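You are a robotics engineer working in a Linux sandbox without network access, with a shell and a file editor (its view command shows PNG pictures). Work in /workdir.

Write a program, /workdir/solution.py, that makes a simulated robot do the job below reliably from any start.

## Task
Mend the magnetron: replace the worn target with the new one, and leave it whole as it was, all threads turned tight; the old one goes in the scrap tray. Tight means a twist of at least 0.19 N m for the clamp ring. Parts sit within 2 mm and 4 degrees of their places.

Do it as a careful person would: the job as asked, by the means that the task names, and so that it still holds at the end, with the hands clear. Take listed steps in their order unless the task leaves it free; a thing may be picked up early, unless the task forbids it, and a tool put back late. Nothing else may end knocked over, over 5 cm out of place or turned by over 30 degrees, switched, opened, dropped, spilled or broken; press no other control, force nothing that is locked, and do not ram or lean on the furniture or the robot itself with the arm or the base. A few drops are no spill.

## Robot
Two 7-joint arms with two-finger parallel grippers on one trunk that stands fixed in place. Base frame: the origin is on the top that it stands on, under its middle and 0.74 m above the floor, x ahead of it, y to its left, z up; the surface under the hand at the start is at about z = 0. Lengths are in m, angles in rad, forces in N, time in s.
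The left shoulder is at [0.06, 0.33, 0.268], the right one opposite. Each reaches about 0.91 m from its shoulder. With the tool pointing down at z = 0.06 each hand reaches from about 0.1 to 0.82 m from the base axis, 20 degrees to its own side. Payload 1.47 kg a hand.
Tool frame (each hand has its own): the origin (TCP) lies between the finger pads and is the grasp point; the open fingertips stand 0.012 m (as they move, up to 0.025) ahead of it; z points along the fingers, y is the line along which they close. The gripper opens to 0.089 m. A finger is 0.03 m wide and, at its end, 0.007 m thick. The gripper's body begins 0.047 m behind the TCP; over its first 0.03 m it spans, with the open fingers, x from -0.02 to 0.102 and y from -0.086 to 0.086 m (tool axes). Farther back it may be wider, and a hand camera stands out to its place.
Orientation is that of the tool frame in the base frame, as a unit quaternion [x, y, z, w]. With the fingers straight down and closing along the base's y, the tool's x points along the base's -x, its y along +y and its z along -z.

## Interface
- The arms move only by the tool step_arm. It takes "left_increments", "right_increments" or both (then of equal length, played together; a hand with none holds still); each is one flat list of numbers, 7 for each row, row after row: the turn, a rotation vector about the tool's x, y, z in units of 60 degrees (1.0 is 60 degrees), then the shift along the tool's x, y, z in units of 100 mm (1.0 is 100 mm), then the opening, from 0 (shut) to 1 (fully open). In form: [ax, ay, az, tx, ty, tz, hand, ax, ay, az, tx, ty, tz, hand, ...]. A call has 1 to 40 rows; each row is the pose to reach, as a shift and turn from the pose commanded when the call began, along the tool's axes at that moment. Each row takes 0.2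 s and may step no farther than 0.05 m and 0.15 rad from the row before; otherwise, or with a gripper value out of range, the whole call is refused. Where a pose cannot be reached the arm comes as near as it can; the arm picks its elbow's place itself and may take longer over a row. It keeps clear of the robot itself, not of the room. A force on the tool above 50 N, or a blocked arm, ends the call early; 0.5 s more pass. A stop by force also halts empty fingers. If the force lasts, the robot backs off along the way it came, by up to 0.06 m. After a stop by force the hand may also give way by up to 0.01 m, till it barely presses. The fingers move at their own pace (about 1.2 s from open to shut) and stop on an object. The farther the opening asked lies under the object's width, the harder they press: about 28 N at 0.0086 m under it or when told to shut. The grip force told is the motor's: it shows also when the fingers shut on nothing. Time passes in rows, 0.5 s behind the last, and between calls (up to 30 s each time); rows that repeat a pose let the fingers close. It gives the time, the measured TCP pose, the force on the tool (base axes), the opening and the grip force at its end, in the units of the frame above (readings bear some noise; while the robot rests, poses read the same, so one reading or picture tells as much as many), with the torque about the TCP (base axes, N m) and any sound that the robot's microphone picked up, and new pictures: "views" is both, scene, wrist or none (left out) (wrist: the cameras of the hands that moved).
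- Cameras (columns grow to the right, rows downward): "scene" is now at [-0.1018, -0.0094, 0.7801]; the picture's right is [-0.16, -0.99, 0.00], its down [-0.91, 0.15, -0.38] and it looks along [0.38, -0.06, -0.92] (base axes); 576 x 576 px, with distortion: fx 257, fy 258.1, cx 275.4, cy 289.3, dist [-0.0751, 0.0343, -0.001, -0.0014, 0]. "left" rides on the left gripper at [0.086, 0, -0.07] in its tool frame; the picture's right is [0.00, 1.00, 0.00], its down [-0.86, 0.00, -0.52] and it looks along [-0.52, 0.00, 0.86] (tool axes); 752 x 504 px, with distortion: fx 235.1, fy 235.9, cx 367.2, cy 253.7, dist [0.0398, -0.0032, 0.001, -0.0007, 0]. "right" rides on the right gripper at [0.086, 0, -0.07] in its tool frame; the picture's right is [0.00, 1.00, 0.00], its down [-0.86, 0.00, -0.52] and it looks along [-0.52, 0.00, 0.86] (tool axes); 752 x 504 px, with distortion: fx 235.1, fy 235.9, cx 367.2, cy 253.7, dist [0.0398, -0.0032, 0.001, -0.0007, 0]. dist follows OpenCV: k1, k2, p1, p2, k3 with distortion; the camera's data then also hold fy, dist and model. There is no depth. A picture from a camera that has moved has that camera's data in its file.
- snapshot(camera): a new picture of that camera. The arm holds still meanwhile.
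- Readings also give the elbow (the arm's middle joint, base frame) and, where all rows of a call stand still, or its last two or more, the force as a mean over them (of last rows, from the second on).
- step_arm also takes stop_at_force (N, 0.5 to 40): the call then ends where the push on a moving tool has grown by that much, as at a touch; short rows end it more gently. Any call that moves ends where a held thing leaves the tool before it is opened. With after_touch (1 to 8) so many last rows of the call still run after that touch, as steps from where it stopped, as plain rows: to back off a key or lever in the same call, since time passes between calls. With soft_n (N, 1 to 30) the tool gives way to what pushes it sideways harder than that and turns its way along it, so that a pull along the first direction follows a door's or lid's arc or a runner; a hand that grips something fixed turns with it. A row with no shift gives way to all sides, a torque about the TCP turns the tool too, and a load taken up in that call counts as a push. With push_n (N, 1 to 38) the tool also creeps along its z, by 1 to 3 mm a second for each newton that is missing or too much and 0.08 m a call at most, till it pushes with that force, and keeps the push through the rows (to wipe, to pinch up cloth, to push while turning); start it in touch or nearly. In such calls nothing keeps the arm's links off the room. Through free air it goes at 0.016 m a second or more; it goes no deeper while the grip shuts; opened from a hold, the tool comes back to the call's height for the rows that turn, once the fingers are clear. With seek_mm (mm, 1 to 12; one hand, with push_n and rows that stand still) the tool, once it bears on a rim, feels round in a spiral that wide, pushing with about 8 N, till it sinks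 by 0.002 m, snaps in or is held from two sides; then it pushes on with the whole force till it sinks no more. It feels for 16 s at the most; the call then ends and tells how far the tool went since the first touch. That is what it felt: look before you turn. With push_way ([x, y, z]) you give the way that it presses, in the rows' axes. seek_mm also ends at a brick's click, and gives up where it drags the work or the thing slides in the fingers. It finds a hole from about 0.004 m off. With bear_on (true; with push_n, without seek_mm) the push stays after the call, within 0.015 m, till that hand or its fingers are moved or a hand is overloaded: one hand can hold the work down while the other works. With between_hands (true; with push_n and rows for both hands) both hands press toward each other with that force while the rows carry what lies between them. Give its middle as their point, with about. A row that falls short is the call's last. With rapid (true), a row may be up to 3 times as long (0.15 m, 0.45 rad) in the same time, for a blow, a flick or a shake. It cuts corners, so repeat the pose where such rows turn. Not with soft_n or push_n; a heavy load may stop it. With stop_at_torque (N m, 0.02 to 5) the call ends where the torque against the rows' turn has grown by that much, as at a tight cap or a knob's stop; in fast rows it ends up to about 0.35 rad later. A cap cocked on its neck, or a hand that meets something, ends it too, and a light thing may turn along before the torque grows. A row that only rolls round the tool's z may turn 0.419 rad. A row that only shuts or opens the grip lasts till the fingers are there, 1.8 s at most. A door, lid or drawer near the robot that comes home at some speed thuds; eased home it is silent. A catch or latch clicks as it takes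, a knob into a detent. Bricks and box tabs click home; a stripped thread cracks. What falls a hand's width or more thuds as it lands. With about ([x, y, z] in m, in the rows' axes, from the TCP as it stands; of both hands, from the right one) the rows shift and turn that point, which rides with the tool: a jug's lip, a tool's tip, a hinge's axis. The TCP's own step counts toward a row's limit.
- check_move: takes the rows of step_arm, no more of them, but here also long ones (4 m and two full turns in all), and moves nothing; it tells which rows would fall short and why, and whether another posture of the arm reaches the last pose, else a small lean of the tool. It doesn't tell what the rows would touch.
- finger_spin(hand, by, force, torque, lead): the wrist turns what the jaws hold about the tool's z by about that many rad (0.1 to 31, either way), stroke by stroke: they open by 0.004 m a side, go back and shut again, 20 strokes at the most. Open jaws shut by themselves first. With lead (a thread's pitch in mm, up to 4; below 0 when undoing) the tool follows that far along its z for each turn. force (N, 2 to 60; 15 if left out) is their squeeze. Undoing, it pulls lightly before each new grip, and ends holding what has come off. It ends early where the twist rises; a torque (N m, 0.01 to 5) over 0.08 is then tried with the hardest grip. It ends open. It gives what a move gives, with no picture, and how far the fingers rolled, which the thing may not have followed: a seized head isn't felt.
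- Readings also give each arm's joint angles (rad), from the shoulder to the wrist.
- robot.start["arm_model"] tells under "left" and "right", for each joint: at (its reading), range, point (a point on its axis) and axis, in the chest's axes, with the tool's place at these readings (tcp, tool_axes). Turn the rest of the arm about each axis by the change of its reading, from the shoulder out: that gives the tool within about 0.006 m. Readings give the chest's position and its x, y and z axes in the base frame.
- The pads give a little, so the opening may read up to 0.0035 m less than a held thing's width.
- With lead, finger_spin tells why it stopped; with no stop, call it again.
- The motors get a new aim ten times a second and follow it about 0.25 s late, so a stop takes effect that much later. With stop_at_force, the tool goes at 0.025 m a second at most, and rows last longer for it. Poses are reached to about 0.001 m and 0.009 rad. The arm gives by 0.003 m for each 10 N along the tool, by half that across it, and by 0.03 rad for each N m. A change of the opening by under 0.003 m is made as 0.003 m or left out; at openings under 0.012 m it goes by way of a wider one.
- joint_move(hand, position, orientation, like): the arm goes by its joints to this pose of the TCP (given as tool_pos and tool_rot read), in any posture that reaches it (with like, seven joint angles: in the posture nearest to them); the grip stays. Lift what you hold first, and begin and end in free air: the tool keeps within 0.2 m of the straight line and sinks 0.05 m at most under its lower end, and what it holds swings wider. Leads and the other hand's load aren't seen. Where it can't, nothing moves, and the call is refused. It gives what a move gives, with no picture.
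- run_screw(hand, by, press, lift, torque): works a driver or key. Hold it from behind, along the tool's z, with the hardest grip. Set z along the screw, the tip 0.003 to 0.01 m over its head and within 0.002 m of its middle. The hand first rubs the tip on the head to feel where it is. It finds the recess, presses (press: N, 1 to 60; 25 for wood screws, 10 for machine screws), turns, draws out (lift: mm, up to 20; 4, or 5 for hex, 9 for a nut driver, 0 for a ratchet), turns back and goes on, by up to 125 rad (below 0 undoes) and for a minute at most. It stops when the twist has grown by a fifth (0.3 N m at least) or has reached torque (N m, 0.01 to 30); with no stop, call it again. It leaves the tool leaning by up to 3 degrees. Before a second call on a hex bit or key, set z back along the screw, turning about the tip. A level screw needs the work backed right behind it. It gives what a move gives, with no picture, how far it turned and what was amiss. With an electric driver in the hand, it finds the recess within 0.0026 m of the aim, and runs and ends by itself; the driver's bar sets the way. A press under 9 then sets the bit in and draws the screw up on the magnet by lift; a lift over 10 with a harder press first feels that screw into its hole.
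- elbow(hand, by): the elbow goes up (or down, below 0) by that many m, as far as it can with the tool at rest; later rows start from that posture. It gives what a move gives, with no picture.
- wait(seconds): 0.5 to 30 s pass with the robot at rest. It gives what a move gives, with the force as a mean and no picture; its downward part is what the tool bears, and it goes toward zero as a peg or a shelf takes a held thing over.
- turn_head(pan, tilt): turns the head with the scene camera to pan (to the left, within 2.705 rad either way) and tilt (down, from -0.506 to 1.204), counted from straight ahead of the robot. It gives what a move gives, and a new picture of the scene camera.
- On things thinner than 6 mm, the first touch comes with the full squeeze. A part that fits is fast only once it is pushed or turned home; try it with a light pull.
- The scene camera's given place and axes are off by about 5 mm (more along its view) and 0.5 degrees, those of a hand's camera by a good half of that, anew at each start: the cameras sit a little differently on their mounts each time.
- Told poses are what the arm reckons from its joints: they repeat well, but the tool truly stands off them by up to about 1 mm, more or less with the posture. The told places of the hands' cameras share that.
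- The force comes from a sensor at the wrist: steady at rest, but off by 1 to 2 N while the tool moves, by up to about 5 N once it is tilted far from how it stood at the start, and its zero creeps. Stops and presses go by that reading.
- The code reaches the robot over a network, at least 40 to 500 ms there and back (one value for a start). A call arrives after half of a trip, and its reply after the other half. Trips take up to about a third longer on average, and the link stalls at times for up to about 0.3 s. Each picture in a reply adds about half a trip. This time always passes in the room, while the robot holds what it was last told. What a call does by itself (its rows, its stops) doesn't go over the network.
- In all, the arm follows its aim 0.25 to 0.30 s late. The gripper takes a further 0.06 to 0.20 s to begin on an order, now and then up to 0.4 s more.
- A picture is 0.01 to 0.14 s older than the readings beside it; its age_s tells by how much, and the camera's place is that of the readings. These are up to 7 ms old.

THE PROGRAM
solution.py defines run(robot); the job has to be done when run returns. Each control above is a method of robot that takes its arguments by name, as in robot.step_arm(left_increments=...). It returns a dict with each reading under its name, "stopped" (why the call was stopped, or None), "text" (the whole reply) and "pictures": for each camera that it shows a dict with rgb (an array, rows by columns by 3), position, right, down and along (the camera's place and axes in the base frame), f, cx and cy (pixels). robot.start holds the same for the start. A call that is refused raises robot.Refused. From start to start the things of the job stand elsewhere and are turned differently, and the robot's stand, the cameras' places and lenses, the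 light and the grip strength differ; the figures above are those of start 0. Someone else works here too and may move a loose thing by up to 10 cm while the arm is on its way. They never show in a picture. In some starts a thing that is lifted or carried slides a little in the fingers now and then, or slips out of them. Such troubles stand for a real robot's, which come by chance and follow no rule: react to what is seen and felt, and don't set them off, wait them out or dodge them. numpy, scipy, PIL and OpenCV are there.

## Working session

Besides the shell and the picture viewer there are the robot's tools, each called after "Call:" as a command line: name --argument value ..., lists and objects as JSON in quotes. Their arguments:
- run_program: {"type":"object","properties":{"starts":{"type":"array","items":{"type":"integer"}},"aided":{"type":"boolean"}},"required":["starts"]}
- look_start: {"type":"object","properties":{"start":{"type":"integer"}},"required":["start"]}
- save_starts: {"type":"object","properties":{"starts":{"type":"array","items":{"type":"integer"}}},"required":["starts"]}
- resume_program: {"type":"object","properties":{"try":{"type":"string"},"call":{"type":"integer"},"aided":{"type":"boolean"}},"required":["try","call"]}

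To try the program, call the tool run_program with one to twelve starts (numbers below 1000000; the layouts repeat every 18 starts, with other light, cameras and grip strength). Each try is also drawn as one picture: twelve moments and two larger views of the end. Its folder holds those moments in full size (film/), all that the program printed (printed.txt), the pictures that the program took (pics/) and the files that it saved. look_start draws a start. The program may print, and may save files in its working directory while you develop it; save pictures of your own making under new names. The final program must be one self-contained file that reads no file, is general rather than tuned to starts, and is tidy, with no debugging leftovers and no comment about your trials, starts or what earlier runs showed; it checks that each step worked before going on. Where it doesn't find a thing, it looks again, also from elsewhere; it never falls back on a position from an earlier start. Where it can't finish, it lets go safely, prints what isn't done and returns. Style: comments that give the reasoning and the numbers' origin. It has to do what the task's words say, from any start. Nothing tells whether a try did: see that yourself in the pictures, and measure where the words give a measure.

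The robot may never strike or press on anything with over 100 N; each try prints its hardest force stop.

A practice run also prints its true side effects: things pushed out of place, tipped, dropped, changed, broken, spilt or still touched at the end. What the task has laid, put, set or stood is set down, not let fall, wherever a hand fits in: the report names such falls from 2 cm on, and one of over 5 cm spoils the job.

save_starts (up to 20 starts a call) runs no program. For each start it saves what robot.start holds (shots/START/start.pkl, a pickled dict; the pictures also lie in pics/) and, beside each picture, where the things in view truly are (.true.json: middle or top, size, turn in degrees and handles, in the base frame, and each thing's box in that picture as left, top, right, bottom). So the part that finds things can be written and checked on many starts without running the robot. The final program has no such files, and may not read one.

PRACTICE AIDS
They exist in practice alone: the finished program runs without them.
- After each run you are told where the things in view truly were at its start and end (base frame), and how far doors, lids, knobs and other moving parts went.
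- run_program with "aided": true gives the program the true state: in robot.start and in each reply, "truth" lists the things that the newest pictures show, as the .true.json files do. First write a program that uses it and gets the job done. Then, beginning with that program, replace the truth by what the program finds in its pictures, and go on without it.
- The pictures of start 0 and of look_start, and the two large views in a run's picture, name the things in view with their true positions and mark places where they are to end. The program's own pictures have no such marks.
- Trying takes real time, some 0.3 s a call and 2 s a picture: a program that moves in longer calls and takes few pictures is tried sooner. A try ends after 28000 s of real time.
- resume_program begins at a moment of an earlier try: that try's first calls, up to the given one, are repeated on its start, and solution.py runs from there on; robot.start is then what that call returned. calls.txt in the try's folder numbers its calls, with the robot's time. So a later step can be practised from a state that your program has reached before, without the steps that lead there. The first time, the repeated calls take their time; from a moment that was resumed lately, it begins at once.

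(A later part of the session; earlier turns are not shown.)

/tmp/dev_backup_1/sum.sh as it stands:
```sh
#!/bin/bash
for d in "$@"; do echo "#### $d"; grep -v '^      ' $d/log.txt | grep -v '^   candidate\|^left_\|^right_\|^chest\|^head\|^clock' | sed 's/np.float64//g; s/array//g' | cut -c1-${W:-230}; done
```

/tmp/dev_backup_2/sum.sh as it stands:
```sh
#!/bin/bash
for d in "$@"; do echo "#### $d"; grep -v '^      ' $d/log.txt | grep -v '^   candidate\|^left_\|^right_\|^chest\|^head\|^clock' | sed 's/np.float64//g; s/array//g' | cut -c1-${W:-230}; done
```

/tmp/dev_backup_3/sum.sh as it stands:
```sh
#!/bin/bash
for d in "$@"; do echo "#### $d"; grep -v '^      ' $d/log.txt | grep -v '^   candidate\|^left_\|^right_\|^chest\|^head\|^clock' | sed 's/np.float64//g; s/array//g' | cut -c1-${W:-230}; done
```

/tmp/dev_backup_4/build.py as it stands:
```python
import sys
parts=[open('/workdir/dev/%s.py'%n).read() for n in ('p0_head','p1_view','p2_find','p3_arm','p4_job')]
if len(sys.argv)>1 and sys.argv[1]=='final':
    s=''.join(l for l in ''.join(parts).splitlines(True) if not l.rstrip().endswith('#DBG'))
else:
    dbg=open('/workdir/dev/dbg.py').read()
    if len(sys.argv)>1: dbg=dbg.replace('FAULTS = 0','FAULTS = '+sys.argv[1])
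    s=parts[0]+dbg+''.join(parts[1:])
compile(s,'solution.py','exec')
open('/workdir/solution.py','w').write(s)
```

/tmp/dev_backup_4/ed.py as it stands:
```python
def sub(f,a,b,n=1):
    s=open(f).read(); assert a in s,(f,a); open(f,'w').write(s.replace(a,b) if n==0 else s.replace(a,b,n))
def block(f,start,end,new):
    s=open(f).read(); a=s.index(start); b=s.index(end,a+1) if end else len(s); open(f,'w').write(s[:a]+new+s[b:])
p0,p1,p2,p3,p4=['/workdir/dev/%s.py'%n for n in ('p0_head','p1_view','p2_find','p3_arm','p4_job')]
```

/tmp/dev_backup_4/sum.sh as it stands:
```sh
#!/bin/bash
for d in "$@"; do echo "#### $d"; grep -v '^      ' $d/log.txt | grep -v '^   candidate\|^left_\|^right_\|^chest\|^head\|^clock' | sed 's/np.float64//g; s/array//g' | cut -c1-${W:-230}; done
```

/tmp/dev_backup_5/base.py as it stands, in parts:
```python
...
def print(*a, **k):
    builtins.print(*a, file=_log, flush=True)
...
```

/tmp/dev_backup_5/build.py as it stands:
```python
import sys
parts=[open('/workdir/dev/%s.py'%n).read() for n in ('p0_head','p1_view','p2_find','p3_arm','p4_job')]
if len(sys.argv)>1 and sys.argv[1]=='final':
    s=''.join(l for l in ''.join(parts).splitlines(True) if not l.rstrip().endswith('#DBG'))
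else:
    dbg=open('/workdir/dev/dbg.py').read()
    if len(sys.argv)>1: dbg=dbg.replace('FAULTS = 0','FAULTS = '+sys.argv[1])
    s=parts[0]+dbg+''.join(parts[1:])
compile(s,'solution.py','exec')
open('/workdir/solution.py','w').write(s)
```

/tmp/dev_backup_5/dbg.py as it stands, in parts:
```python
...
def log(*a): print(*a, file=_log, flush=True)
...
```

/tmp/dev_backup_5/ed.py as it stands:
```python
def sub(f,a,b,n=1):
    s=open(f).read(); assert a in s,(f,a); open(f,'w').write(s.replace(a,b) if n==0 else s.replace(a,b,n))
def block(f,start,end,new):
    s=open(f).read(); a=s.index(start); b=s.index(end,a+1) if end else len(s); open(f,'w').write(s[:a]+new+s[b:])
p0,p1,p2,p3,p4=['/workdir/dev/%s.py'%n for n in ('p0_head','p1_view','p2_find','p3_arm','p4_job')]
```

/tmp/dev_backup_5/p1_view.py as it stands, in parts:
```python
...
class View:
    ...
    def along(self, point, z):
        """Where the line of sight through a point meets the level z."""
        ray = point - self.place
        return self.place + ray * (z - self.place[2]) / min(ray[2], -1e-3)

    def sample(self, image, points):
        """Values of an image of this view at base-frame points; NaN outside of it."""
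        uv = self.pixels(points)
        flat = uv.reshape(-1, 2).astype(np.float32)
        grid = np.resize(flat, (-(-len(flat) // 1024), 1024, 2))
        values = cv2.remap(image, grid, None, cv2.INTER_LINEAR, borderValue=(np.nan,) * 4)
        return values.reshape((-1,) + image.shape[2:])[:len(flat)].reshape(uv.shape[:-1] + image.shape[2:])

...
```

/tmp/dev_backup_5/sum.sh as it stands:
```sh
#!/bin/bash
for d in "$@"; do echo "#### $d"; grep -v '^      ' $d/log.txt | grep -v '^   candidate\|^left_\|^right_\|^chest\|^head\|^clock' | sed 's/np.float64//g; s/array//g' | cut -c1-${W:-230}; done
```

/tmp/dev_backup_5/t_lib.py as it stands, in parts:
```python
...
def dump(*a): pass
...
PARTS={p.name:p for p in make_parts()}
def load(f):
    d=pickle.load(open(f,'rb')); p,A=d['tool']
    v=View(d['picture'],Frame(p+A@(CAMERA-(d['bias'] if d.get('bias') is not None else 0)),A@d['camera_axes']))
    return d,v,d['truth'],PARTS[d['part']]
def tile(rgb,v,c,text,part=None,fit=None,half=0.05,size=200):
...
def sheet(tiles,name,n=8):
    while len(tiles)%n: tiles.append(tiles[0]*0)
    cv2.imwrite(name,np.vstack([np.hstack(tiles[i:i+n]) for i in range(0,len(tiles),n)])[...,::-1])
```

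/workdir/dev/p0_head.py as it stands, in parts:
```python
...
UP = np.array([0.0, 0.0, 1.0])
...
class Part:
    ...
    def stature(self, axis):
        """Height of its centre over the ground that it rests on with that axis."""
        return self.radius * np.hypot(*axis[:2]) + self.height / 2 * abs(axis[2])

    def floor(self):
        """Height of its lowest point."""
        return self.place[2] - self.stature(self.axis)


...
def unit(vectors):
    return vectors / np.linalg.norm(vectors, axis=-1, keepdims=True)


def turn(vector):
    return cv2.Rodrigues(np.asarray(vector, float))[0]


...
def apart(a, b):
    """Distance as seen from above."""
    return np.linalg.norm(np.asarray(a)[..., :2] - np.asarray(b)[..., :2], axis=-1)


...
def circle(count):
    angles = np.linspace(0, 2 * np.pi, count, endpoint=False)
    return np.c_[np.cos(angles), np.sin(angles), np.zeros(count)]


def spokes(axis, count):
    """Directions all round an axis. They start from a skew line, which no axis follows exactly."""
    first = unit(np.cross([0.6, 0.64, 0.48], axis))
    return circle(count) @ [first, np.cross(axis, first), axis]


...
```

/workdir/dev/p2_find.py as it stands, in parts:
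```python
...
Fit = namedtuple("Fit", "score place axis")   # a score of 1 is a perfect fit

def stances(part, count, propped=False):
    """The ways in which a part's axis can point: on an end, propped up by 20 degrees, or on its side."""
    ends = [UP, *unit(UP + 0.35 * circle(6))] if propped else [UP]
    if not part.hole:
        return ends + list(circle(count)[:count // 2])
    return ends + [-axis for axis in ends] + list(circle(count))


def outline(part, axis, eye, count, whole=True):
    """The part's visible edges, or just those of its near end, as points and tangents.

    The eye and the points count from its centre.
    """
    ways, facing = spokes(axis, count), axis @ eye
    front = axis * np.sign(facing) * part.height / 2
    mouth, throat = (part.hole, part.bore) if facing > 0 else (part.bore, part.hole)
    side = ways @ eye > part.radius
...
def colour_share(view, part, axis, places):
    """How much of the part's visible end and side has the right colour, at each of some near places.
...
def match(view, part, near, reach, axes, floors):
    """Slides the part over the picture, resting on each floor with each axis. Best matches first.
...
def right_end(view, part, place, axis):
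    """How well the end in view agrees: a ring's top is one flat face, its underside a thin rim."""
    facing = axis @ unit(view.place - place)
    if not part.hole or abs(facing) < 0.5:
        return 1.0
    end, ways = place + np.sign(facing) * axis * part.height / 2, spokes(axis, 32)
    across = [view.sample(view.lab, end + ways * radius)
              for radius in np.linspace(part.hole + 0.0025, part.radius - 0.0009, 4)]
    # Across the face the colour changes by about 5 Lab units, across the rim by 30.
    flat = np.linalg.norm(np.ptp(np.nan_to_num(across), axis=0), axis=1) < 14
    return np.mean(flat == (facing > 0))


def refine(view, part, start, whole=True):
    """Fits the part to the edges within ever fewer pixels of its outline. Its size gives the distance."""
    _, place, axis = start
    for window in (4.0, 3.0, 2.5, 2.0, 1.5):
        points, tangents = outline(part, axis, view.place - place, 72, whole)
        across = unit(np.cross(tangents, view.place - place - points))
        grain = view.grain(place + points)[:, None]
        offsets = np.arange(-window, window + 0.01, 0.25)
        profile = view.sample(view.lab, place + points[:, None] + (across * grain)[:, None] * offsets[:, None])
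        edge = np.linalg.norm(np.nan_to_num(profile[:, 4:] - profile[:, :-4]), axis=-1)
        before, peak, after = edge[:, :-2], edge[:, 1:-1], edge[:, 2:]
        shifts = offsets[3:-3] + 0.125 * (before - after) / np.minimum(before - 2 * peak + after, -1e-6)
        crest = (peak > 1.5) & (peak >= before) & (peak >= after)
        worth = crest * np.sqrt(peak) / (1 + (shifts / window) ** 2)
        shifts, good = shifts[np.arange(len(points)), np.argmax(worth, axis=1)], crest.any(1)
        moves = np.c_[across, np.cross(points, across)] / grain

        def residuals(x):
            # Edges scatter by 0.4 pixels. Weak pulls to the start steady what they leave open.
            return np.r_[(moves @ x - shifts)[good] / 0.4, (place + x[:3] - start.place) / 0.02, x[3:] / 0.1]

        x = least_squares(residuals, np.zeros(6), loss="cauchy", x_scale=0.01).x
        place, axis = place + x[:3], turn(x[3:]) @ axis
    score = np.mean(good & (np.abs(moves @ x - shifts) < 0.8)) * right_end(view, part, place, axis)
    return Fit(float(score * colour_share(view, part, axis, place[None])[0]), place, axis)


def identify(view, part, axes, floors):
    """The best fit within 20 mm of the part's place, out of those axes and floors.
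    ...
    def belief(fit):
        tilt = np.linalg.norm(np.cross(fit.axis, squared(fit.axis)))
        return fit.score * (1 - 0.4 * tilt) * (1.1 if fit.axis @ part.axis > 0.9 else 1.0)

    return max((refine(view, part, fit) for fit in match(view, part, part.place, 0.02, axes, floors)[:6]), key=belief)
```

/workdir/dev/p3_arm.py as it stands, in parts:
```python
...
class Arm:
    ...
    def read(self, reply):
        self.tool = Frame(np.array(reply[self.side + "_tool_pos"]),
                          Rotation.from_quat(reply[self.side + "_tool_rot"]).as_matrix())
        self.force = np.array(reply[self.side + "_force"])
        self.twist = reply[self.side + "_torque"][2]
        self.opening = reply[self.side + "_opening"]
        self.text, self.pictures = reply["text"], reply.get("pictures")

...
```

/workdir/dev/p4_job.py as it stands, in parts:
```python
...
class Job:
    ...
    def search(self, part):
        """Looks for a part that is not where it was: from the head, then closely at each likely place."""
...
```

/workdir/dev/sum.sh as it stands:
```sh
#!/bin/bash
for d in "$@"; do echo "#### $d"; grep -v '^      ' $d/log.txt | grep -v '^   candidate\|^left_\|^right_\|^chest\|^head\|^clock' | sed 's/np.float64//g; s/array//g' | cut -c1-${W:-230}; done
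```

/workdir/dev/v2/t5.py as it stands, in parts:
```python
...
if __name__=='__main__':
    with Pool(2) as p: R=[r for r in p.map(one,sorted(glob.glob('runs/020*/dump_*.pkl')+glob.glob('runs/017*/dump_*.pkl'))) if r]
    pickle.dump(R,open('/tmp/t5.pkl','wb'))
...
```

```bash
cd /workdir; cat > dev/brief.sh <<'E'
#!/bin/bash
for d in "$@"; do echo "#### $d $(tail -1 $d/calls.txt) $(grep -h Stopped $d/printed.txt)"; grep '^!! TROUBLE\|^FAULT\|twist\|pressed' $d/log.txt | cut -c1-${W:-150} | sed 's/!! TROUBLE //' | head -${N:-25}; done
E
chmod +x dev/brief.sh; N=45 dev/brief.sh runs/024*
```

```text
#### runs/024_start21 439 894.5 s joint_move 
FAULT clamp ring at [173.9 158.3 169.7]
Lost('the clamp ring slipped out of the fingers') TRUE@0 [0.275, -0.042, 0.01] yaw -85.0 tilt 177
FAULT worn target at [235.3 382.1 114. ]
Lost('the worn target slipped out of the fingers') TRUE@0 [0.27, 0.336, 0.005] yaw 137.0 tilt 180
   twist 0.36 TRUE@0 [0.15, 0.2, 0.121] yaw -62.0 tilt 0
   pressed [-1.  -5.7 15.8] True
#### runs/024_start28 560 1300.1 s joint_move 
Lost('the clamp ring slipped out of the fingers') TRUE@0 [0.15, 0.0, 0.124] yaw 18.0 tilt 0
FAULT clamp ring at [275.   66.7 106.5]
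Lost('the clamp ring slipped out of the fingers') TRUE@-1 [0.15, 0.0, 0.133] yaw 128.0 tilt 0
FAULT worn target at [188.5 220.6 102.5]
Lost('the worn target slipped out of the fingers') TRUE@0 [0.18, 0.211, 0.009] yaw -125.0 tilt 0
Trouble('the new target is out of reach') 
   twist 0.31 TRUE@0 [0.15, 0.0, 0.121] yaw -102.0 tilt 0
   pressed [-1.6 -5.9 18.4] True
#### runs/024_start31 1641 3283.0 s joint_move 
FAULT shield at [234.6 100.1 155.9]
Lost('the shield slipped out of the fingers') TRUE@0 [0.35, 0.0, 0.025] yaw 150.0 tilt 180
Lost('the shield is not where it was') TRUE@0 [0.341, -0.01, 0.029] yaw 90.0 tilt 90
Trouble('the shield has been moved') 
FAULT clamp ring at [215.7  20.1 125.4]
Lost('the clamp ring slipped out of the fingers') TRUE@0 [0.171, 0.007, 0.032] yaw 145.0 tilt 130
Trouble('the clamp ring has been moved') 
Lost('the clamp ring is not where it was') TRUE@0 [0.164, 0.007, 0.03] yaw 142.0 tilt 143
Lost('the clamp ring is not where it was') TRUE@0 [0.164, 0.007, 0.03] yaw 142.0 tilt 143
Lost('the clamp ring is not where it was') TRUE@0 [0.164, 0.007, 0.03] yaw 142.0 tilt 143
Trouble('the clamp ring has been moved') 
Lost('the clamp ring is not where it was') TRUE@0 [0.164, 0.007, 0.03] yaw 142.0 tilt 143
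Trouble('the clamp ring is nowhere in sight') 
Trouble('the clamp ring is nowhere in sight') 
Trouble('the clamp ring is nowhere in sight') 
   twist 0.30000000000000004 TRUE@0 [0.15, 0.2, 0.121] yaw 101.0 tilt 0
Lost('the shield slipped out of the fingers') TRUE@0 [0.262, 0.125, 0.029] yaw -16.0 tilt 90
Lost('the shield is not where it was') TRUE@0 [0.262, 0.125, 0.029] yaw -16.0 tilt 90
Trouble('the shield has been moved') 
Lost('the shield is not where it was') TRUE@0 [0.262, 0.125, 0.029] yaw -16.0 tilt 90
Trouble('the shield has been moved') 
Lost('the shield is not where it was') TRUE@0 [0.262, 0.125, 0.029] yaw -16.0 tilt 90
Trouble('the shield has been moved') 
Lost('the shield is not where it was') TRUE@0 [0.262, 0.125, 0.029] yaw -16.0 tilt 90
Trouble('the shield has been moved') 
Lost('the shield is not where it was') TRUE@0 [0.262, 0.125, 0.029] yaw -16.0 tilt 90
Lost('the shield is not between the fingers') TRUE@0 [0.26, 0.115, 0.034] yaw -22.0 tilt 106
   pressed [ 1.9 -6.5 19.8] True
#### runs/024_start32 503 953.9 s joint_move 
Lost('the shield is not seen on the magnetron') TRUE@0 [0.15, 0.2, 0.11] yaw -90.0 tilt 0
FAULT worn target at [260.  331.9 128.2]
Lost('the worn target slipped out of the fingers') TRUE@0 [0.248, 0.325, 0.005] yaw -69.0 tilt 0
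FAULT worn target at [372.8 -56.  140. ]
Lost('the worn target slipped out of the fingers') TRUE@0 [0.376, -0.095, 0.005] yaw -89.0 tilt 180
   twist 0.34 TRUE@0 [0.15, 0.2, 0.121] yaw -26.0 tilt 0
Lost('the shield is not where it was') TRUE@0 [0.246, -0.039, 0.025] yaw -30.0 tilt 0
   pressed [-1.6 -8.7 21.4] True
#### runs/024_start34 486 894.1 s joint_move 
FAULT worn target at [172.3  23.9 134.6]
Lost('the worn target slipped out of the fingers') TRUE@0 [0.168, 0.015, 0.005] yaw -69.0 tilt 0
FAULT worn target at [256.4  -6.1  93.1]
Lost('the worn target slipped out of the fingers') TRUE@0 [0.257, -0.004, 0.005] yaw -165.0 tilt 0
   twist 0.65 TRUE@0 [0.15, -0.1, 0.121] yaw -34.0 tilt 0
Lost('the shield is not where it was') TRUE@0 [0.32, -0.021, 0.025] yaw -165.0 tilt 0
Lost('the shield is not where it was') TRUE@0 [0.319, -0.019, 0.025] yaw 165.0 tilt 0
   pressed [-0.9  5.5 18.5] True
#### runs/024_start38 468 883.6 s joint_move 
FAULT clamp ring at [ 226.8 -111.   146. ]
Lost('the clamp ring slipped out of the fingers') TRUE@0 [0.27, -0.084, 0.009] yaw -34.0 tilt 0
Lost('the clamp ring is not where it was') TRUE@0 [0.27, -0.084, 0.009] yaw -34.0 tilt 0
FAULT clamp ring at [263.5 -84.2  91.6]
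Lost('the clamp ring slipped out of the fingers') TRUE@0 [0.267, -0.103, 0.009] yaw -33.0 tilt 0
Lost('the clamp ring is not where it was') TRUE@0 [0.267, -0.103, 0.009] yaw -33.0 tilt 0
Trouble('the new target is out of reach') 
   twist 0.31 TRUE@0 [0.15, -0.2, 0.121] yaw 66.0 tilt 0
   pressed [-0.3  6.7 22.4] True
```

```bash
cd /workdir; cat > dev/t_fail.py <<'E'
exec(open('/workdir/dev/t_lib.py').read())
tiles=[]
for r in sys.argv[1:]:
    L=open(r+'/log.txt').read().split('\n'); n=None; k=0
    for i,l in enumerate(L):
        m=re.match(r' +#(\d+)',l)
        if m: n=int(m.group(1))
        m=re.match(r'   (sight|measure) (\D+) (-?[\d.]+) \[(.*?)\]',l)
        if not m: continue
        d=pickle.load(open(r+'/dump_%03d.pkl'%n,'rb')); t=d['truth']; part=PARTS[d['part']]
        if not t or (m.group(1)=='sight' and np.linalg.norm(d['place']-t['centre'])>0.035): continue
        got=np.array(m.group(4).split(),float)/1000
        if float(m.group(3))<(part.sure if m.group(1)=='sight' else 0.35) or (m.group(1)=='sight' and np.linalg.norm(got-t['centre'])>0.012):
            d,v,t,part=load(r+'/dump_%03d.pkl'%n); k+=1
            if k>int(os.environ.get('N',16)): break
            mm_=re.search(r'tilt (\d+) to (-?\d+)',l)
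            ax=turn(np.radians(float(mm_.group(2)))*UP)@turn([0,np.radians(float(mm_.group(1))),0])@UP if mm_ else UP
            tiles.append(tile(d['picture']['rgb'],v,t['centre'],'%s_%d %s t%s exp%.0f'%(r[-2:],n,m.group(3),t['tilt'],1000*np.linalg.norm(d['place']-t['centre'])),part,Fit(0,got,ax),size=260,half=0.06))
sheet(tiles,'/tmp/a.png',7)
E
N=22 python3 dev/t_fail.py runs/024*
```

```text
(no output)
```

View /tmp/a.png

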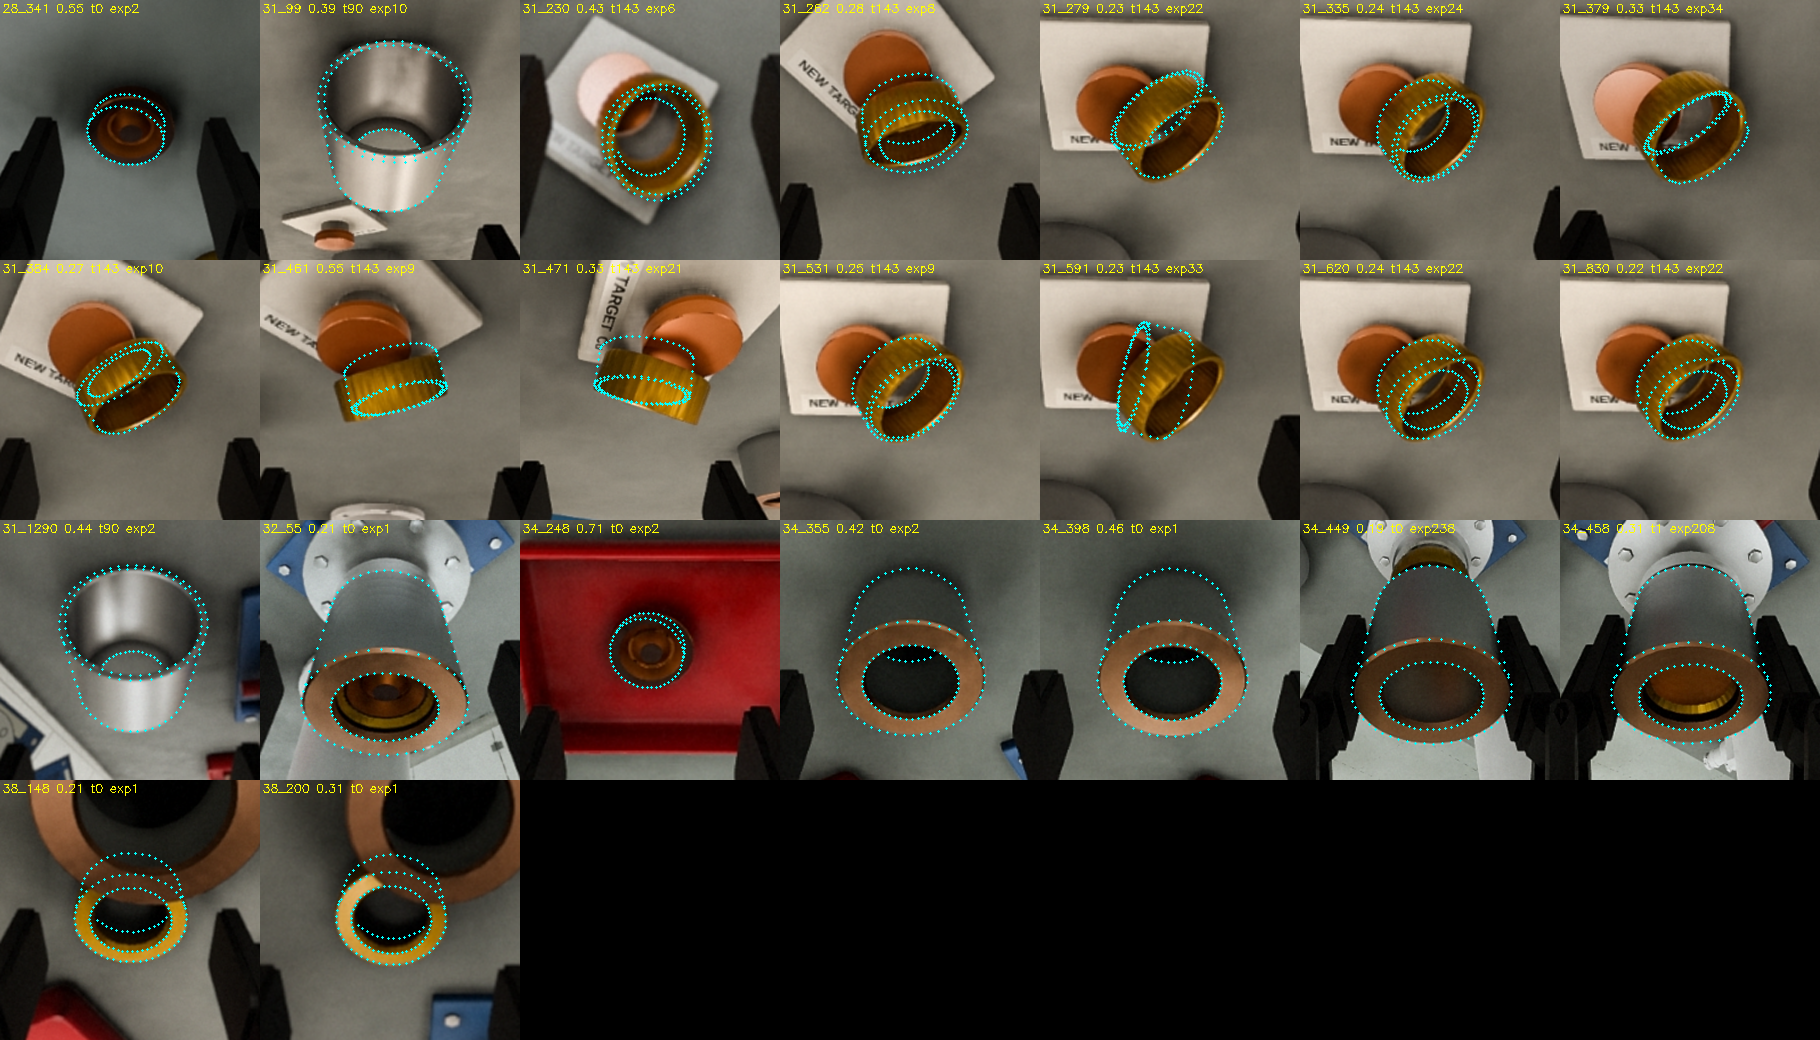

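```bash
cd /workdir; cat > /tmp/t7.py <<'E'
exec(open('/workdir/dev/t_lib.py').read())
for f in ['runs/024_start%d/dump_%03d.pkl'%k for k in ((31,99),(31,1290),(32,55),(34,355),(34,398),(34,449),(34,458))]:
    d,v,t,part=load(f)
    ax=[UP] if t['tilt']<5 else list(circle(24))
    m=match(v,part,np.array(t['centre']),0.012,ax,[t['centre'][2]-part.stature(ax[0])])[0]; r=refine(v,part,m)
    e=right_end(v,part,r.place,r.axis); c=colour_share(v,part,r.axis,r.place[None])[0]
    print(f[9:],'match %.2f refine %.2f end %.2f colour %.2f edge %.2f'%(m.score,r.score,e,c,r.score/e/c))
    facing=r.axis@unit(v.place-r.place); end=r.place+np.sign(facing)*r.axis*part.height/2
    rad=np.arange(part.hole,part.radius+0.0011,0.001)
    print('    L',np.array([np.median(v.sample(v.lab,end+spokes(r.axis,32)*x)[:,0]) for x in rad]).round())
E
python3 /tmp/t7.py
```

```text
start31/dump_099.pkl match 0.78 refine 0.60 end 0.72 colour 1.00 edge 0.83
    L [30. 29. 26. 24. 23. 23. 24. 28. 24. 25. 31. 36.]
start31/dump_1290.pkl match 0.62 refine 0.44 end 0.62 colour 1.00 edge 0.70
    L [34. 31. 28. 26. 25. 24. 27. 29. 28. 28. 29. 27.]
start32/dump_055.pkl match 0.68 refine 0.70 end 0.88 colour 1.00 edge 0.81
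    L [28. 46. 49. 49. 50. 50. 51. 51. 52. 49. 50. 53.]
start34/dump_355.pkl match 0.74 refine 0.46 end 0.66 colour 1.00 edge 0.71
    L [23. 41. 41. 42. 41. 41. 41. 41. 41. 38. 37. 35.]
start34/dump_398.pkl match 0.75 refine 0.46 end 0.66 colour 1.00 edge 0.70
    L [33. 53. 53. 52. 52. 52. 51. 51. 51. 45. 40. 45.]
start34/dump_449.pkl match 0.68 refine 0.19 end 0.28 colour 1.00 edge 0.67
    L [16. 25. 24. 23. 22. 22. 21. 21. 20. 28. 42. 34.]
start34/dump_458.pkl match 0.71 refine 0.35 end 0.50 colour 1.00 edge 0.70
    L [21. 29. 28. 27. 27. 25. 24. 23. 23. 28. 37. 33.]
```

```bash
cd /workdir; W=200 dev/sum.sh runs/024_start31 | grep -v 'measure\|hold \[\|^leaflet\|^found\|^axis\|^bias\|^==' | sed -n '/twist/,$p' | head -70;  W=200 dev/sum.sh runs/024_start31 | grep -v 'measure\|hold \[\|^leaflet\|^found\|^axis\|^bias\|^==' | head -24
```

```text
   twist 0.30000000000000004 TRUE@0 [0.15, 0.2, 0.121] yaw 101.0 tilt 0
   plan right cost 0.0 [341.8   0.6  41.2] [30.  0.  0.] width 0.058 True
   sight shield 0.72 [341.5   1.2  22.8] tilt 1 to -128 TRUE@0 [0.341, 0.0, 0.025] yaw 41.0 tilt 0
   sight shield 0.75 [341.3   1.1  23.2] tilt 1 to -121 TRUE@0 [0.341, 0.0, 0.025] yaw 41.0 tilt 0
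!! TROUBLE Lost('the shield slipped out of the fingers') TRUE@0 [0.262, 0.125, 0.029] yaw -16.0 tilt 90
   guesses [([141.1, 204.2, 108.5], 0.52, -1), ([253.7, 138.3, 25.0], 0.48, -1), ([129.9, 192.4, 150.0], 0.45, -1), ([253.9, 141.5, 25.0], 0.44, -1), ([140.3, 35.5, 29.0], 0.42, 0), ([145.5, 31.1, 29.
   sight shield 0.80 [262.6 126.   28.1] tilt 90 to 75 TRUE@0 [0.262, 0.125, 0.029] yaw -16.0 tilt 90
   plan left cost 1.9 [260.9 120.   36.3] [-105.   30.  -60.] width 0.058 True
   sight shield 0.44 [262.2 129.   27.8] tilt 91 to 75 TRUE@0 [0.262, 0.125, 0.029] yaw -16.0 tilt 90
!! TROUBLE Lost('the shield is not where it was') TRUE@0 [0.262, 0.125, 0.029] yaw -16.0 tilt 90
   guesses [([253.7, 138.3, 25.0], 0.47, -1), ([253.9, 141.5, 25.0], 0.43, -1), ([140.3, 35.5, 29.0], 0.42, 0), ([145.5, 31.1, 29.0], 0.41, 0), ([287.3, 140.4, 29.0], 0.35, 0), ([287.3, 138.0, 29.0], 
   sight shield 0.63 [160.9  56.4  40.1] tilt 87 to -60 TRUE@0 [0.262, 0.125, 0.029] yaw -16.0 tilt 90
   plan right cost 1.1 [167.8  44.1  44. ] [120. -60.  30.] width 0.058 True
   sight shield 0.57 [161.5  37.4  35.4] tilt 93 to -152 TRUE@0 [0.262, 0.125, 0.029] yaw -16.0 tilt 90
!! TROUBLE Trouble('the shield has been moved') 
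   plan right cost 1.5 [166.9  40.3  42.8] [ 28.  30. -60.] width 0.058 True
   sight shield 0.37 [173.   43.3  31.5] tilt 91 to -63 TRUE@0 [0.262, 0.125, 0.029] yaw -16.0 tilt 90
!! TROUBLE Lost('the shield is not where it was') TRUE@0 [0.262, 0.125, 0.029] yaw -16.0 tilt 90
   guesses [([253.7, 138.3, 25.0], 0.48, -1), ([253.9, 141.5, 25.0], 0.44, -1), ([140.3, 35.5, 29.0], 0.42, 0), ([145.5, 31.1, 29.0], 0.41, 0), ([282.7, 140.4, 29.0], 0.38, 0), ([287.3, 138.0, 29.0], 
   sight shield 0.63 [161.2  54.9  40.2] tilt 84 to -62 TRUE@0 [0.262, 0.125, 0.029] yaw -16.0 tilt 90
   plan right cost 4.1 [167.9  42.4  42.7] [118. -60.  30.] width 0.058 True
   sight shield 0.61 [161.2  33.6  47.4] tilt 93 to -152 TRUE@0 [0.262, 0.125, 0.029] yaw -16.0 tilt 90
!! TROUBLE Trouble('the shield has been moved') 
   plan right cost 3.9 [166.5  36.4  55. ] [ 28.  30. -60.] width 0.058 True
   sight shield 0.38 [180.4  49.4  46.3] tilt 90 to 118 TRUE@0 [0.262, 0.125, 0.029] yaw -16.0 tilt 90
!! TROUBLE Lost('the shield is not where it was') TRUE@0 [0.262, 0.125, 0.029] yaw -16.0 tilt 90
   guesses [([253.7, 138.3, 25.0], 0.48, -1), ([253.9, 141.5, 25.0], 0.44, -1), ([140.3, 35.5, 29.0], 0.42, 0), ([145.5, 31.1, 29.0], 0.41, 0), ([282.7, 140.4, 29.0], 0.38, 0), ([287.3, 138.0, 29.0], 
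   sight shield 0.62 [161.1  56.3  39.9] tilt 87 to -61 TRUE@0 [0.262, 0.125, 0.029] yaw -16.0 tilt 90
   plan right cost 7.1 [168.   44.   43.9] [119. -60.  30.] width 0.058 True
   sight shield 0.59 [162.1  35.3  42.9] tilt 95 to -151 TRUE@0 [0.262, 0.125, 0.029] yaw -16.0 tilt 90
!! TROUBLE Trouble('the shield has been moved') 
   plan right cost 7.1 [167.4  38.2  49.5] [ 29.  30. -60.] width 0.058 True
   sight shield 0.34 [177.2  49.4  41.1] tilt 92 to -64 TRUE@0 [0.262, 0.125, 0.029] yaw -16.0 tilt 90
!! TROUBLE Lost('the shield is not where it was') TRUE@0 [0.262, 0.125, 0.029] yaw -16.0 tilt 90
   guesses [([253.7, 138.3, 25.0], 0.48, -1), ([253.9, 141.5, 25.0], 0.44, -1), ([140.3, 35.5, 29.0], 0.42, 0), ([145.5, 31.1, 29.0], 0.41, 0), ([282.7, 140.4, 29.0], 0.38, 0), ([287.3, 138.0, 29.0], 
   guesses [([253.7, 138.3, 25.0], 0.48, -1), ([253.9, 141.5, 25.0], 0.44, -1), ([140.3, 35.5, 29.0], 0.42, 0), ([162.9, 45.7, 29.0], 0.41, 0), ([145.5, 31.1, 29.0], 0.41, 0), ([282.7, 140.4, 29.0], 0
   guesses [([253.7, 138.3, 25.0], 0.48, -1), ([260.7, 128.1, 29.0], 0.47, 0), ([253.9, 141.5, 25.0], 0.44, -1), ([261.1, 127.9, 29.0], 0.44, 0), ([140.3, 35.5, 29.0], 0.42, 0), ([162.9, 45.7, 29.0], 
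   guesses [([179.3, 18.6, 29.0], 0.5, 0), ([253.7, 138.3, 25.0], 0.48, -1), ([177.9, 20.6, 29.0], 0.48, 0), ([260.7, 128.1, 29.0], 0.47, 0), ([181.5, 19.2, 29.0], 0.45, 0), ([253.9, 141.5, 25.0], 0.4
   guesses [([179.3, 18.6, 29.0], 0.5, 0), ([253.7, 138.3, 25.0], 0.48, -1), ([177.9, 20.6, 29.0], 0.48, 0), ([260.7, 128.1, 29.0], 0.47, 0), ([181.5, 19.2, 29.0], 0.45, 0), ([253.9, 141.5, 25.0], 0.4
   guesses [([264.5, 122.4, 29.0], 0.54, 0), ([179.3, 18.6, 29.0], 0.5, 0), ([263.5, 127.4, 29.0], 0.5, 0), ([263.8, 127.3, 29.0], 0.49, 0), ([262.6, 126.7, 29.0], 0.49, 0), ([253.7, 138.3, 25.0], 0.4
   sight shield 0.63 [178.5  33.   30.2] tilt 91 to 119 TRUE@0 [0.262, 0.125, 0.029] yaw -16.0 tilt 90
   plan right cost 13.6 [177.3  32.5  37.6] [119.   0.   0.] width 0.058 True
   sight shield 0.65 [153.1  49.1  35.3] tilt 86 to -154 TRUE@0 [0.262, 0.125, 0.029] yaw -16.0 tilt 90
!! TROUBLE Trouble('the shield has been moved') 
   plan right cost 10.3 [147.7  46.4  42.6] [206.  30. -60.] width 0.058 False
   plan left cost 10.9 [147.7  46.4  42.6] [-154.   30.  -60.] width 0.058 False
   plan right cost 11.8 [140.4  42.9  38.9] [ 26. -60.  30.] width 0.058 False
   plan left cost 12.6 [140.4  42.9  38.9] [ 26. -60.  30.] width 0.058 False
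   plan right cost 13.5 [153.1  49.1  43.9] [26.  0.  0.] width 0.058 True
   sight shield 0.45 [174.8  47.1  38.7] tilt 91 to -57 TRUE@0 [0.262, 0.125, 0.029] yaw -16.0 tilt 90
!! TROUBLE Lost('the shield is not where it was') TRUE@0 [0.262, 0.125, 0.029] yaw -16.0 tilt 90
   guesses [([253.7, 138.3, 25.0], 0.48, -1), ([253.9, 141.5, 25.0], 0.44, -1), ([140.3, 35.5, 29.0], 0.42, 0), ([145.5, 31.1, 29.0], 0.41, 0), ([282.7, 140.4, 29.0], 0.38, 0), ([287.3, 138.0, 29.0], 
   guesses [([253.7, 138.3, 25.0], 0.48, -1), ([155.6, 53.1, 29.0], 0.46, 0), ([253.9, 141.5, 25.0], 0.44, -1), ([140.3, 35.5, 29.0], 0.42, 0), ([145.5, 31.1, 29.0], 0.41, 0), ([282.7, 140.4, 29.0], 0
   guesses [([253.7, 138.3, 25.0], 0.48, -1), ([260.7, 128.2, 29.0], 0.48, 0), ([155.6, 53.1, 29.0], 0.46, 0), ([253.9, 141.5, 25.0], 0.44, -1), ([261.0, 129.6, 29.0], 0.43, 0), ([140.3, 35.5, 29.0], 
   guesses [([179.3, 18.6, 29.0], 0.49, 0), ([177.9, 20.6, 29.0], 0.49, 0), ([253.7, 138.3, 25.0], 0.48, -1), ([260.7, 128.2, 29.0], 0.48, 0), ([155.6, 53.1, 29.0], 0.46, 0), ([253.9, 141.5, 25.0], 0.
   guesses [([179.3, 18.6, 29.0], 0.49, 0), ([177.9, 20.6, 29.0], 0.49, 0), ([253.7, 138.3, 25.0], 0.48, -1), ([260.7, 128.2, 29.0], 0.48, 0), ([155.6, 53.1, 29.0], 0.46, 0), ([253.9, 141.5, 25.0], 0.
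   guesses [([264.5, 122.4, 29.0], 0.53, 0), ([179.3, 18.6, 29.0], 0.49, 0), ([177.9, 20.6, 29.0], 0.49, 0), ([263.5, 127.3, 29.0], 0.48, 0), ([253.7, 138.3, 25.0], 0.48, -1), ([260.7, 128.2, 29.0], 0
   sight shield 0.47 [184.5  37.4  39.3] tilt 90 to 118 TRUE@0 [0.262, 0.125, 0.029] yaw -16.0 tilt 90
   guesses [([264.5, 122.4, 29.0], 0.53, 0), ([263.5, 127.3, 29.0], 0.48, 0), ([253.7, 138.3, 25.0], 0.48, -1), ([260.7, 128.2, 29.0], 0.48, 0), ([263.8, 127.2, 29.0], 0.48, 0), ([262.7, 126.7, 29.0],
   sight shield 0.80 [261.8 126.   27.5] tilt 89 to 74 TRUE@0 [0.262, 0.125, 0.029] yaw -16.0 tilt 90
   plan right cost 3.1 [262.1 126.2  38.9] [-16.   0.   0.] width 0.05 True
   sight shield 0.76 [261.3 125.5  26.6] tilt 89 to 75 TRUE@0 [0.262, 0.125, 0.029] yaw -16.0 tilt 90
   sight shield 0.84 [262.6 125.8  29. ] tilt 89 to 74 TRUE@0 [0.262, 0.125, 0.029] yaw -16.0 tilt 90
!! TROUBLE Lost('the shield is not between the fingers') TRUE@0 [0.26, 0.115, 0.034] yaw -22.0 tilt 106
   guesses [([226.3, 110.8, 25.0], 0.46, -1), ([140.3, 35.5, 29.0], 0.42, 0), ([145.5, 31.1, 29.0], 0.4, 0), ([218.0, 106.5, 25.0], 0.39, -1), ([259.4, 110.1, 29.0], 0.37, 0), ([247.2, 97.7, 29.0], 0.
   sight shield 0.62 [234.4  98.6  28.2] tilt 90 to 75 TRUE@0 [0.235, 0.097, 0.029] yaw -15.0 tilt 90
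   plan right cost 4.3 [241.   96.4  38.9] [-15.   0.   0.] width 0.05 True
   sight shield 0.74 [233.3  98.1  26.9] tilt 90 to 74 TRUE@0 [0.235, 0.097, 0.029] yaw -15.0 tilt 90
   sight shield 0.73 [234.8  98.   27.6] tilt 88 to 75 TRUE@0 [0.235, 0.097, 0.029] yaw -15.0 tilt 90
   sight shield 0.73 [316.1  -3.3  25.1] tilt 90 to 105 TRUE@0 [0.317, -0.004, 0.029] yaw 15.0 tilt 90
#### runs/024_start31
tray 0.977392315864563 [0.194 0.436 0.   ] 0.0 TRUE@-6 [0.19, 0.44, 0.011] yaw -90.0 tilt 0
FAULT shield at [234.6 100.1 155.9]
!! TROUBLE Lost('the shield slipped out of the fingers') TRUE@0 [0.35, 0.0, 0.025] yaw 150.0 tilt 180
   guesses [([345.5, 9.7, 25.0], 0.58, -1), ([338.9, 9.5, 25.0], 0.51, -1), ([141.6, 44.3, 25.0], 0.37, -1), ([338.2, 20.5, 29.0], 0.27, 0), ([336.6, 20.9, 29.0], 0.26, 0)] TRUE@0 [0.35, 0.0, 0.025] y
   sight shield 0.66 [350.8   1.3  24.9] tilt 179 to 106 TRUE@0 [0.35, 0.0, 0.025] yaw 150.0 tilt 180
   plan right cost 0.1 [342.7  -3.4  29.6] [ 30. -60.  30.] width 0.058 True
   sight shield 0.65 [349.9   1.2  26.2] tilt 178 to 120 TRUE@0 [0.35, 0.0, 0.025] yaw 150.0 tilt 180
   sight shield 0.62 [349.6   1.   26.1] tilt 179 to 131 TRUE@0 [0.35, 0.0, 0.025] yaw 150.0 tilt 180
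   sight shield 0.39 [339.3  -9.6  28.2] tilt 93 to -180 TRUE@0 [0.341, -0.01, 0.029] yaw 90.0 tilt 90
!! TROUBLE Lost('the shield is not where it was') TRUE@0 [0.341, -0.01, 0.029] yaw 90.0 tilt 90
   guesses [([336.6, -4.7, 29.0], 0.61, 0), ([338.3, -4.8, 29.0], 0.57, 0), ([141.6, 44.3, 25.0], 0.37, -1), ([336.6, -20.9, 29.0], 0.29, 0), ([338.2, -20.5, 29.0], 0.28, 0)] TRUE@0 [0.341, -0.01, 0.0
   sight shield 0.69 [339.5  -9.7  24.4] tilt 90 to 179 TRUE@0 [0.341, -0.01, 0.029] yaw 90.0 tilt 90
   plan right cost 0.6 [347.   -8.7  36.3] [ -1.  30. -60.] width 0.058 True
   sight shield 0.67 [341.8  -9.2  28.7] tilt 91 to 180 TRUE@0 [0.341, -0.01, 0.029] yaw 90.0 tilt 90
!! TROUBLE Trouble('the shield has been moved') 
   plan right cost 3.1 [326.4  -9.2  32.6] [ -0. -60.  30.] width 0.058 True
   sight shield 0.72 [343.2  -9.8  25. ] tilt 91 to -180 TRUE@0 [0.341, -0.01, 0.029] yaw 90.0 tilt 90
   sight shield 0.72 [343.5  -9.5  25.1] tilt 91 to -180 TRUE@0 [0.341, -0.01, 0.029] yaw 90.0 tilt 90
   sight shield 0.86 [341.    0.6  23.4] tilt 1 to -172 TRUE@0 [0.341, 0.0, 0.025] yaw 41.0 tilt 0
ring free after 3.0000000000000004
FAULT clamp ring at [215.7  20.1 125.4]
!! TROUBLE Lost('the clamp ring slipped out of the fingers') TRUE@0 [0.171, 0.007, 0.032] yaw 145.0 tilt 130
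   guesses [([168.9, 13.4, 9.0], 0.37, 1)] TRUE@0 [0.164, 0.007, 0.03] yaw 142.0 tilt 143
```

```bash
cd /workdir; cat > /tmp/e.py <<'E'
exec(open('/workdir/dev/ed.py').read())
sub(p2,'np.linspace(part.hole + 0.0025, part.radius - 0.0009, 4)','np.linspace(part.hole + 0.0022, part.bore + 0.0008, 4)')
sub(p2,'''    score = np.mean(good & (np.abs(moves @ x - shifts) < 0.8)) * right_end(view, part, place, axis)
''','''    score = np.mean(good & (np.abs(moves @ x - shifts) < 0.8))
''')
sub(p2,'''        return fit.score * (1 - 0.4 * tilt) * (1.1 if fit.axis @ part.axis > 0.9 else 1.0)
''','''        favour = (1 - 0.4 * tilt) * (1.1 if fit.axis @ part.axis > 0.9 else 1.0)
        return fit.score * right_end(view, part, fit.place, fit.axis) * favour
''')
block(p2,'def stances','def outline','''def stances(part, count, propped=False):
    """The ways in which a part's axis can point: on an end, on its side, or propped up in between."""
    tilts = [(0.35, 6), (0.75, 12), (1.15, 16)] if propped else []
    ends = [UP] + [UP * np.cos(tilt) + way * np.sin(tilt) for tilt, ways in tilts for way in circle(ways)]
    if not part.hole:
        return ends + list(circle(count)[:count // 2])
    return ends + [-axis for axis in ends] + list(circle(count))


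''')
E
python3 /tmp/e.py; python3 dev/build.py; cat > dev/t_eval.py <<'E'
exec(open('/workdir/dev/t_lib.py').read())
from multiprocessing import Pool
cv2.setNumThreads(1)
def one(f):
    d,v,t,part=load(f)
    if d['tag']=='measure' or not t: return None
    part=replace(part,place=d['place'],axis=d['axis']); floor=part.floor(); axes,floors=[part.axis],[floor-0.01,floor,floor+0.01]
    if d['tag']=='astray':
        axes+=stances(part,24,propped=True); floors=[floor,0,0.012]
    t0=time.time(); fit=identify(v,part,axes,floors); dt=time.time()-t0
    c=np.array(t['centre']); tilt=np.degrees(np.arccos(np.clip(fit.axis[2],-1,1))); tt=t['tilt']
    if not part.hole: tilt,tt=min(tilt,180-tilt),min(tt,180-tt)
    return dict(f=f,part=part.name,tag=d['tag'],there=np.linalg.norm(d['place']-c)<0.03,far=np.linalg.norm(fit.place-c)>0.05,score=fit.score,err=apart(v.along(fit.place,c[2]),c),dtilt=abs(tilt-tt),tt=tt,dt=dt,fit=tuple(fit))
fs=sorted(f for a in sys.argv[1:] for f in glob.glob(a+'/dump_*.pkl'))
with Pool(2) as P: R=[r for r in P.map(one,fs,4) if r]
pickle.dump(R,open('/tmp/eval.pkl','wb'))
for n in PARTS:
    for tag in ('sight','astray'):
        pos=[r for r in R if r['part']==n and r['tag']==tag and r['there']]; neg=[r for r in R if r['part']==n and r['tag']==tag and not r['there'] and r['far']]
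        print(n,tag,len(pos),'low',np.sort([r['score'] for r in pos])[:8].round(2),'wrong',sum(r['err']>0.005 or r['dtilt']>15 for r in pos),'| neg',len(neg),np.sort([r['score'] for r in neg])[::-1][:14].round(2),'time %.1f'%np.mean([r['dt'] for r in pos] or [0]))
E
time python3 dev/t_eval.py 'runs/024*' 'runs/023*' 'runs/021*'
```

```text
shield sight 49 low [0.64 0.64 0.66 0.67 0.68 0.68 0.68 0.7 ] wrong 0 | neg 1 [0.15] time 0.1
shield astray 46 low [0.64 0.64 0.66 0.68 0.69 0.69 0.7  0.7 ] wrong 0 | neg 56 [0.65 0.63 0.63 0.63 0.62 0.61 0.59 0.57 0.48 0.47 0.46 0.45 0.44 0.44] time 2.4
clamp ring sight 41 low [0.66 0.71 0.73 0.73 0.73 0.74 0.74 0.74] wrong 0 | neg 1 [0.] time 0.1
clamp ring astray 100 low [0.31 0.41 0.46 0.48 0.48 0.5  0.51 0.55] wrong 10 | neg 35 [0.79 0.78 0.68 0.   0.   0.   0.   0.   0.   0.   0.   0.   0.   0.  ] time 2.3
worn target sight 33 low [0.55 0.71 0.73 0.74 0.74 0.76 0.77 0.77] wrong 0 | neg 1 [0.] time 0.0
worn target astray 60 low [0.46 0.47 0.54 0.57 0.63 0.68 0.7  0.71] wrong 3 | neg 65 [1. 1. 1. 1. 1. 1. 1. 1. 1. 1. 1. 1. 1. 1.] time 0.9
new target sight 36 low [0.74 0.75 0.77 0.78 0.83 0.84 0.84 0.86] wrong 0 | neg 0 [] time 0.0
new target astray 24 low [0.73 0.75 0.75 0.77 0.8  0.81 0.82 0.82] wrong 1 | neg 0 [] time 0.9
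real	6m47.599s
user	13m16.870s
sys	0m5.541s
```

```bash
cd /workdir; cat > dev/t_evalshow.py <<'E'
exec(open('/workdir/dev/t_lib.py').read())
R=pickle.load(open('/tmp/eval.pkl','rb')); tiles=[]; seen=[]
for r in R:
    part=PARTS[r['part']]
    bad=(r['there'] and (r['err']>0.005 or r['dtilt']>15 or r['score']<0.56)) or (not r['there'] and r['far'] and r['score']>0.43)
    if not bad: continue
    d,v,t,part=load(r['f']); fit=Fit(*r['fit'])
    if any(n==r['f'][:16] and np.linalg.norm(p-v.place)<0.01 for n,p in seen): continue
    seen.append((r['f'][:16],v.place))
    tiles.append(tile(d['picture']['rgb'],v,fit.place,'%s %s %s %.2f t%s/%.0f z%.0f'%(r['f'][5:8]+r['f'][14:16],r['f'].split('_')[-1][:-4],'P' if r['there'] else 'N'+r['part'][0],r['score'],r['tt'],np.degrees(np.arccos(fit.axis[2])),fit.place[2]*1000),part,fit,size=230,half=0.06))
sheet(tiles[:48],'/tmp/a.png',8)
E
python3 dev/t_evalshow.py
```

```text
(no output)
```

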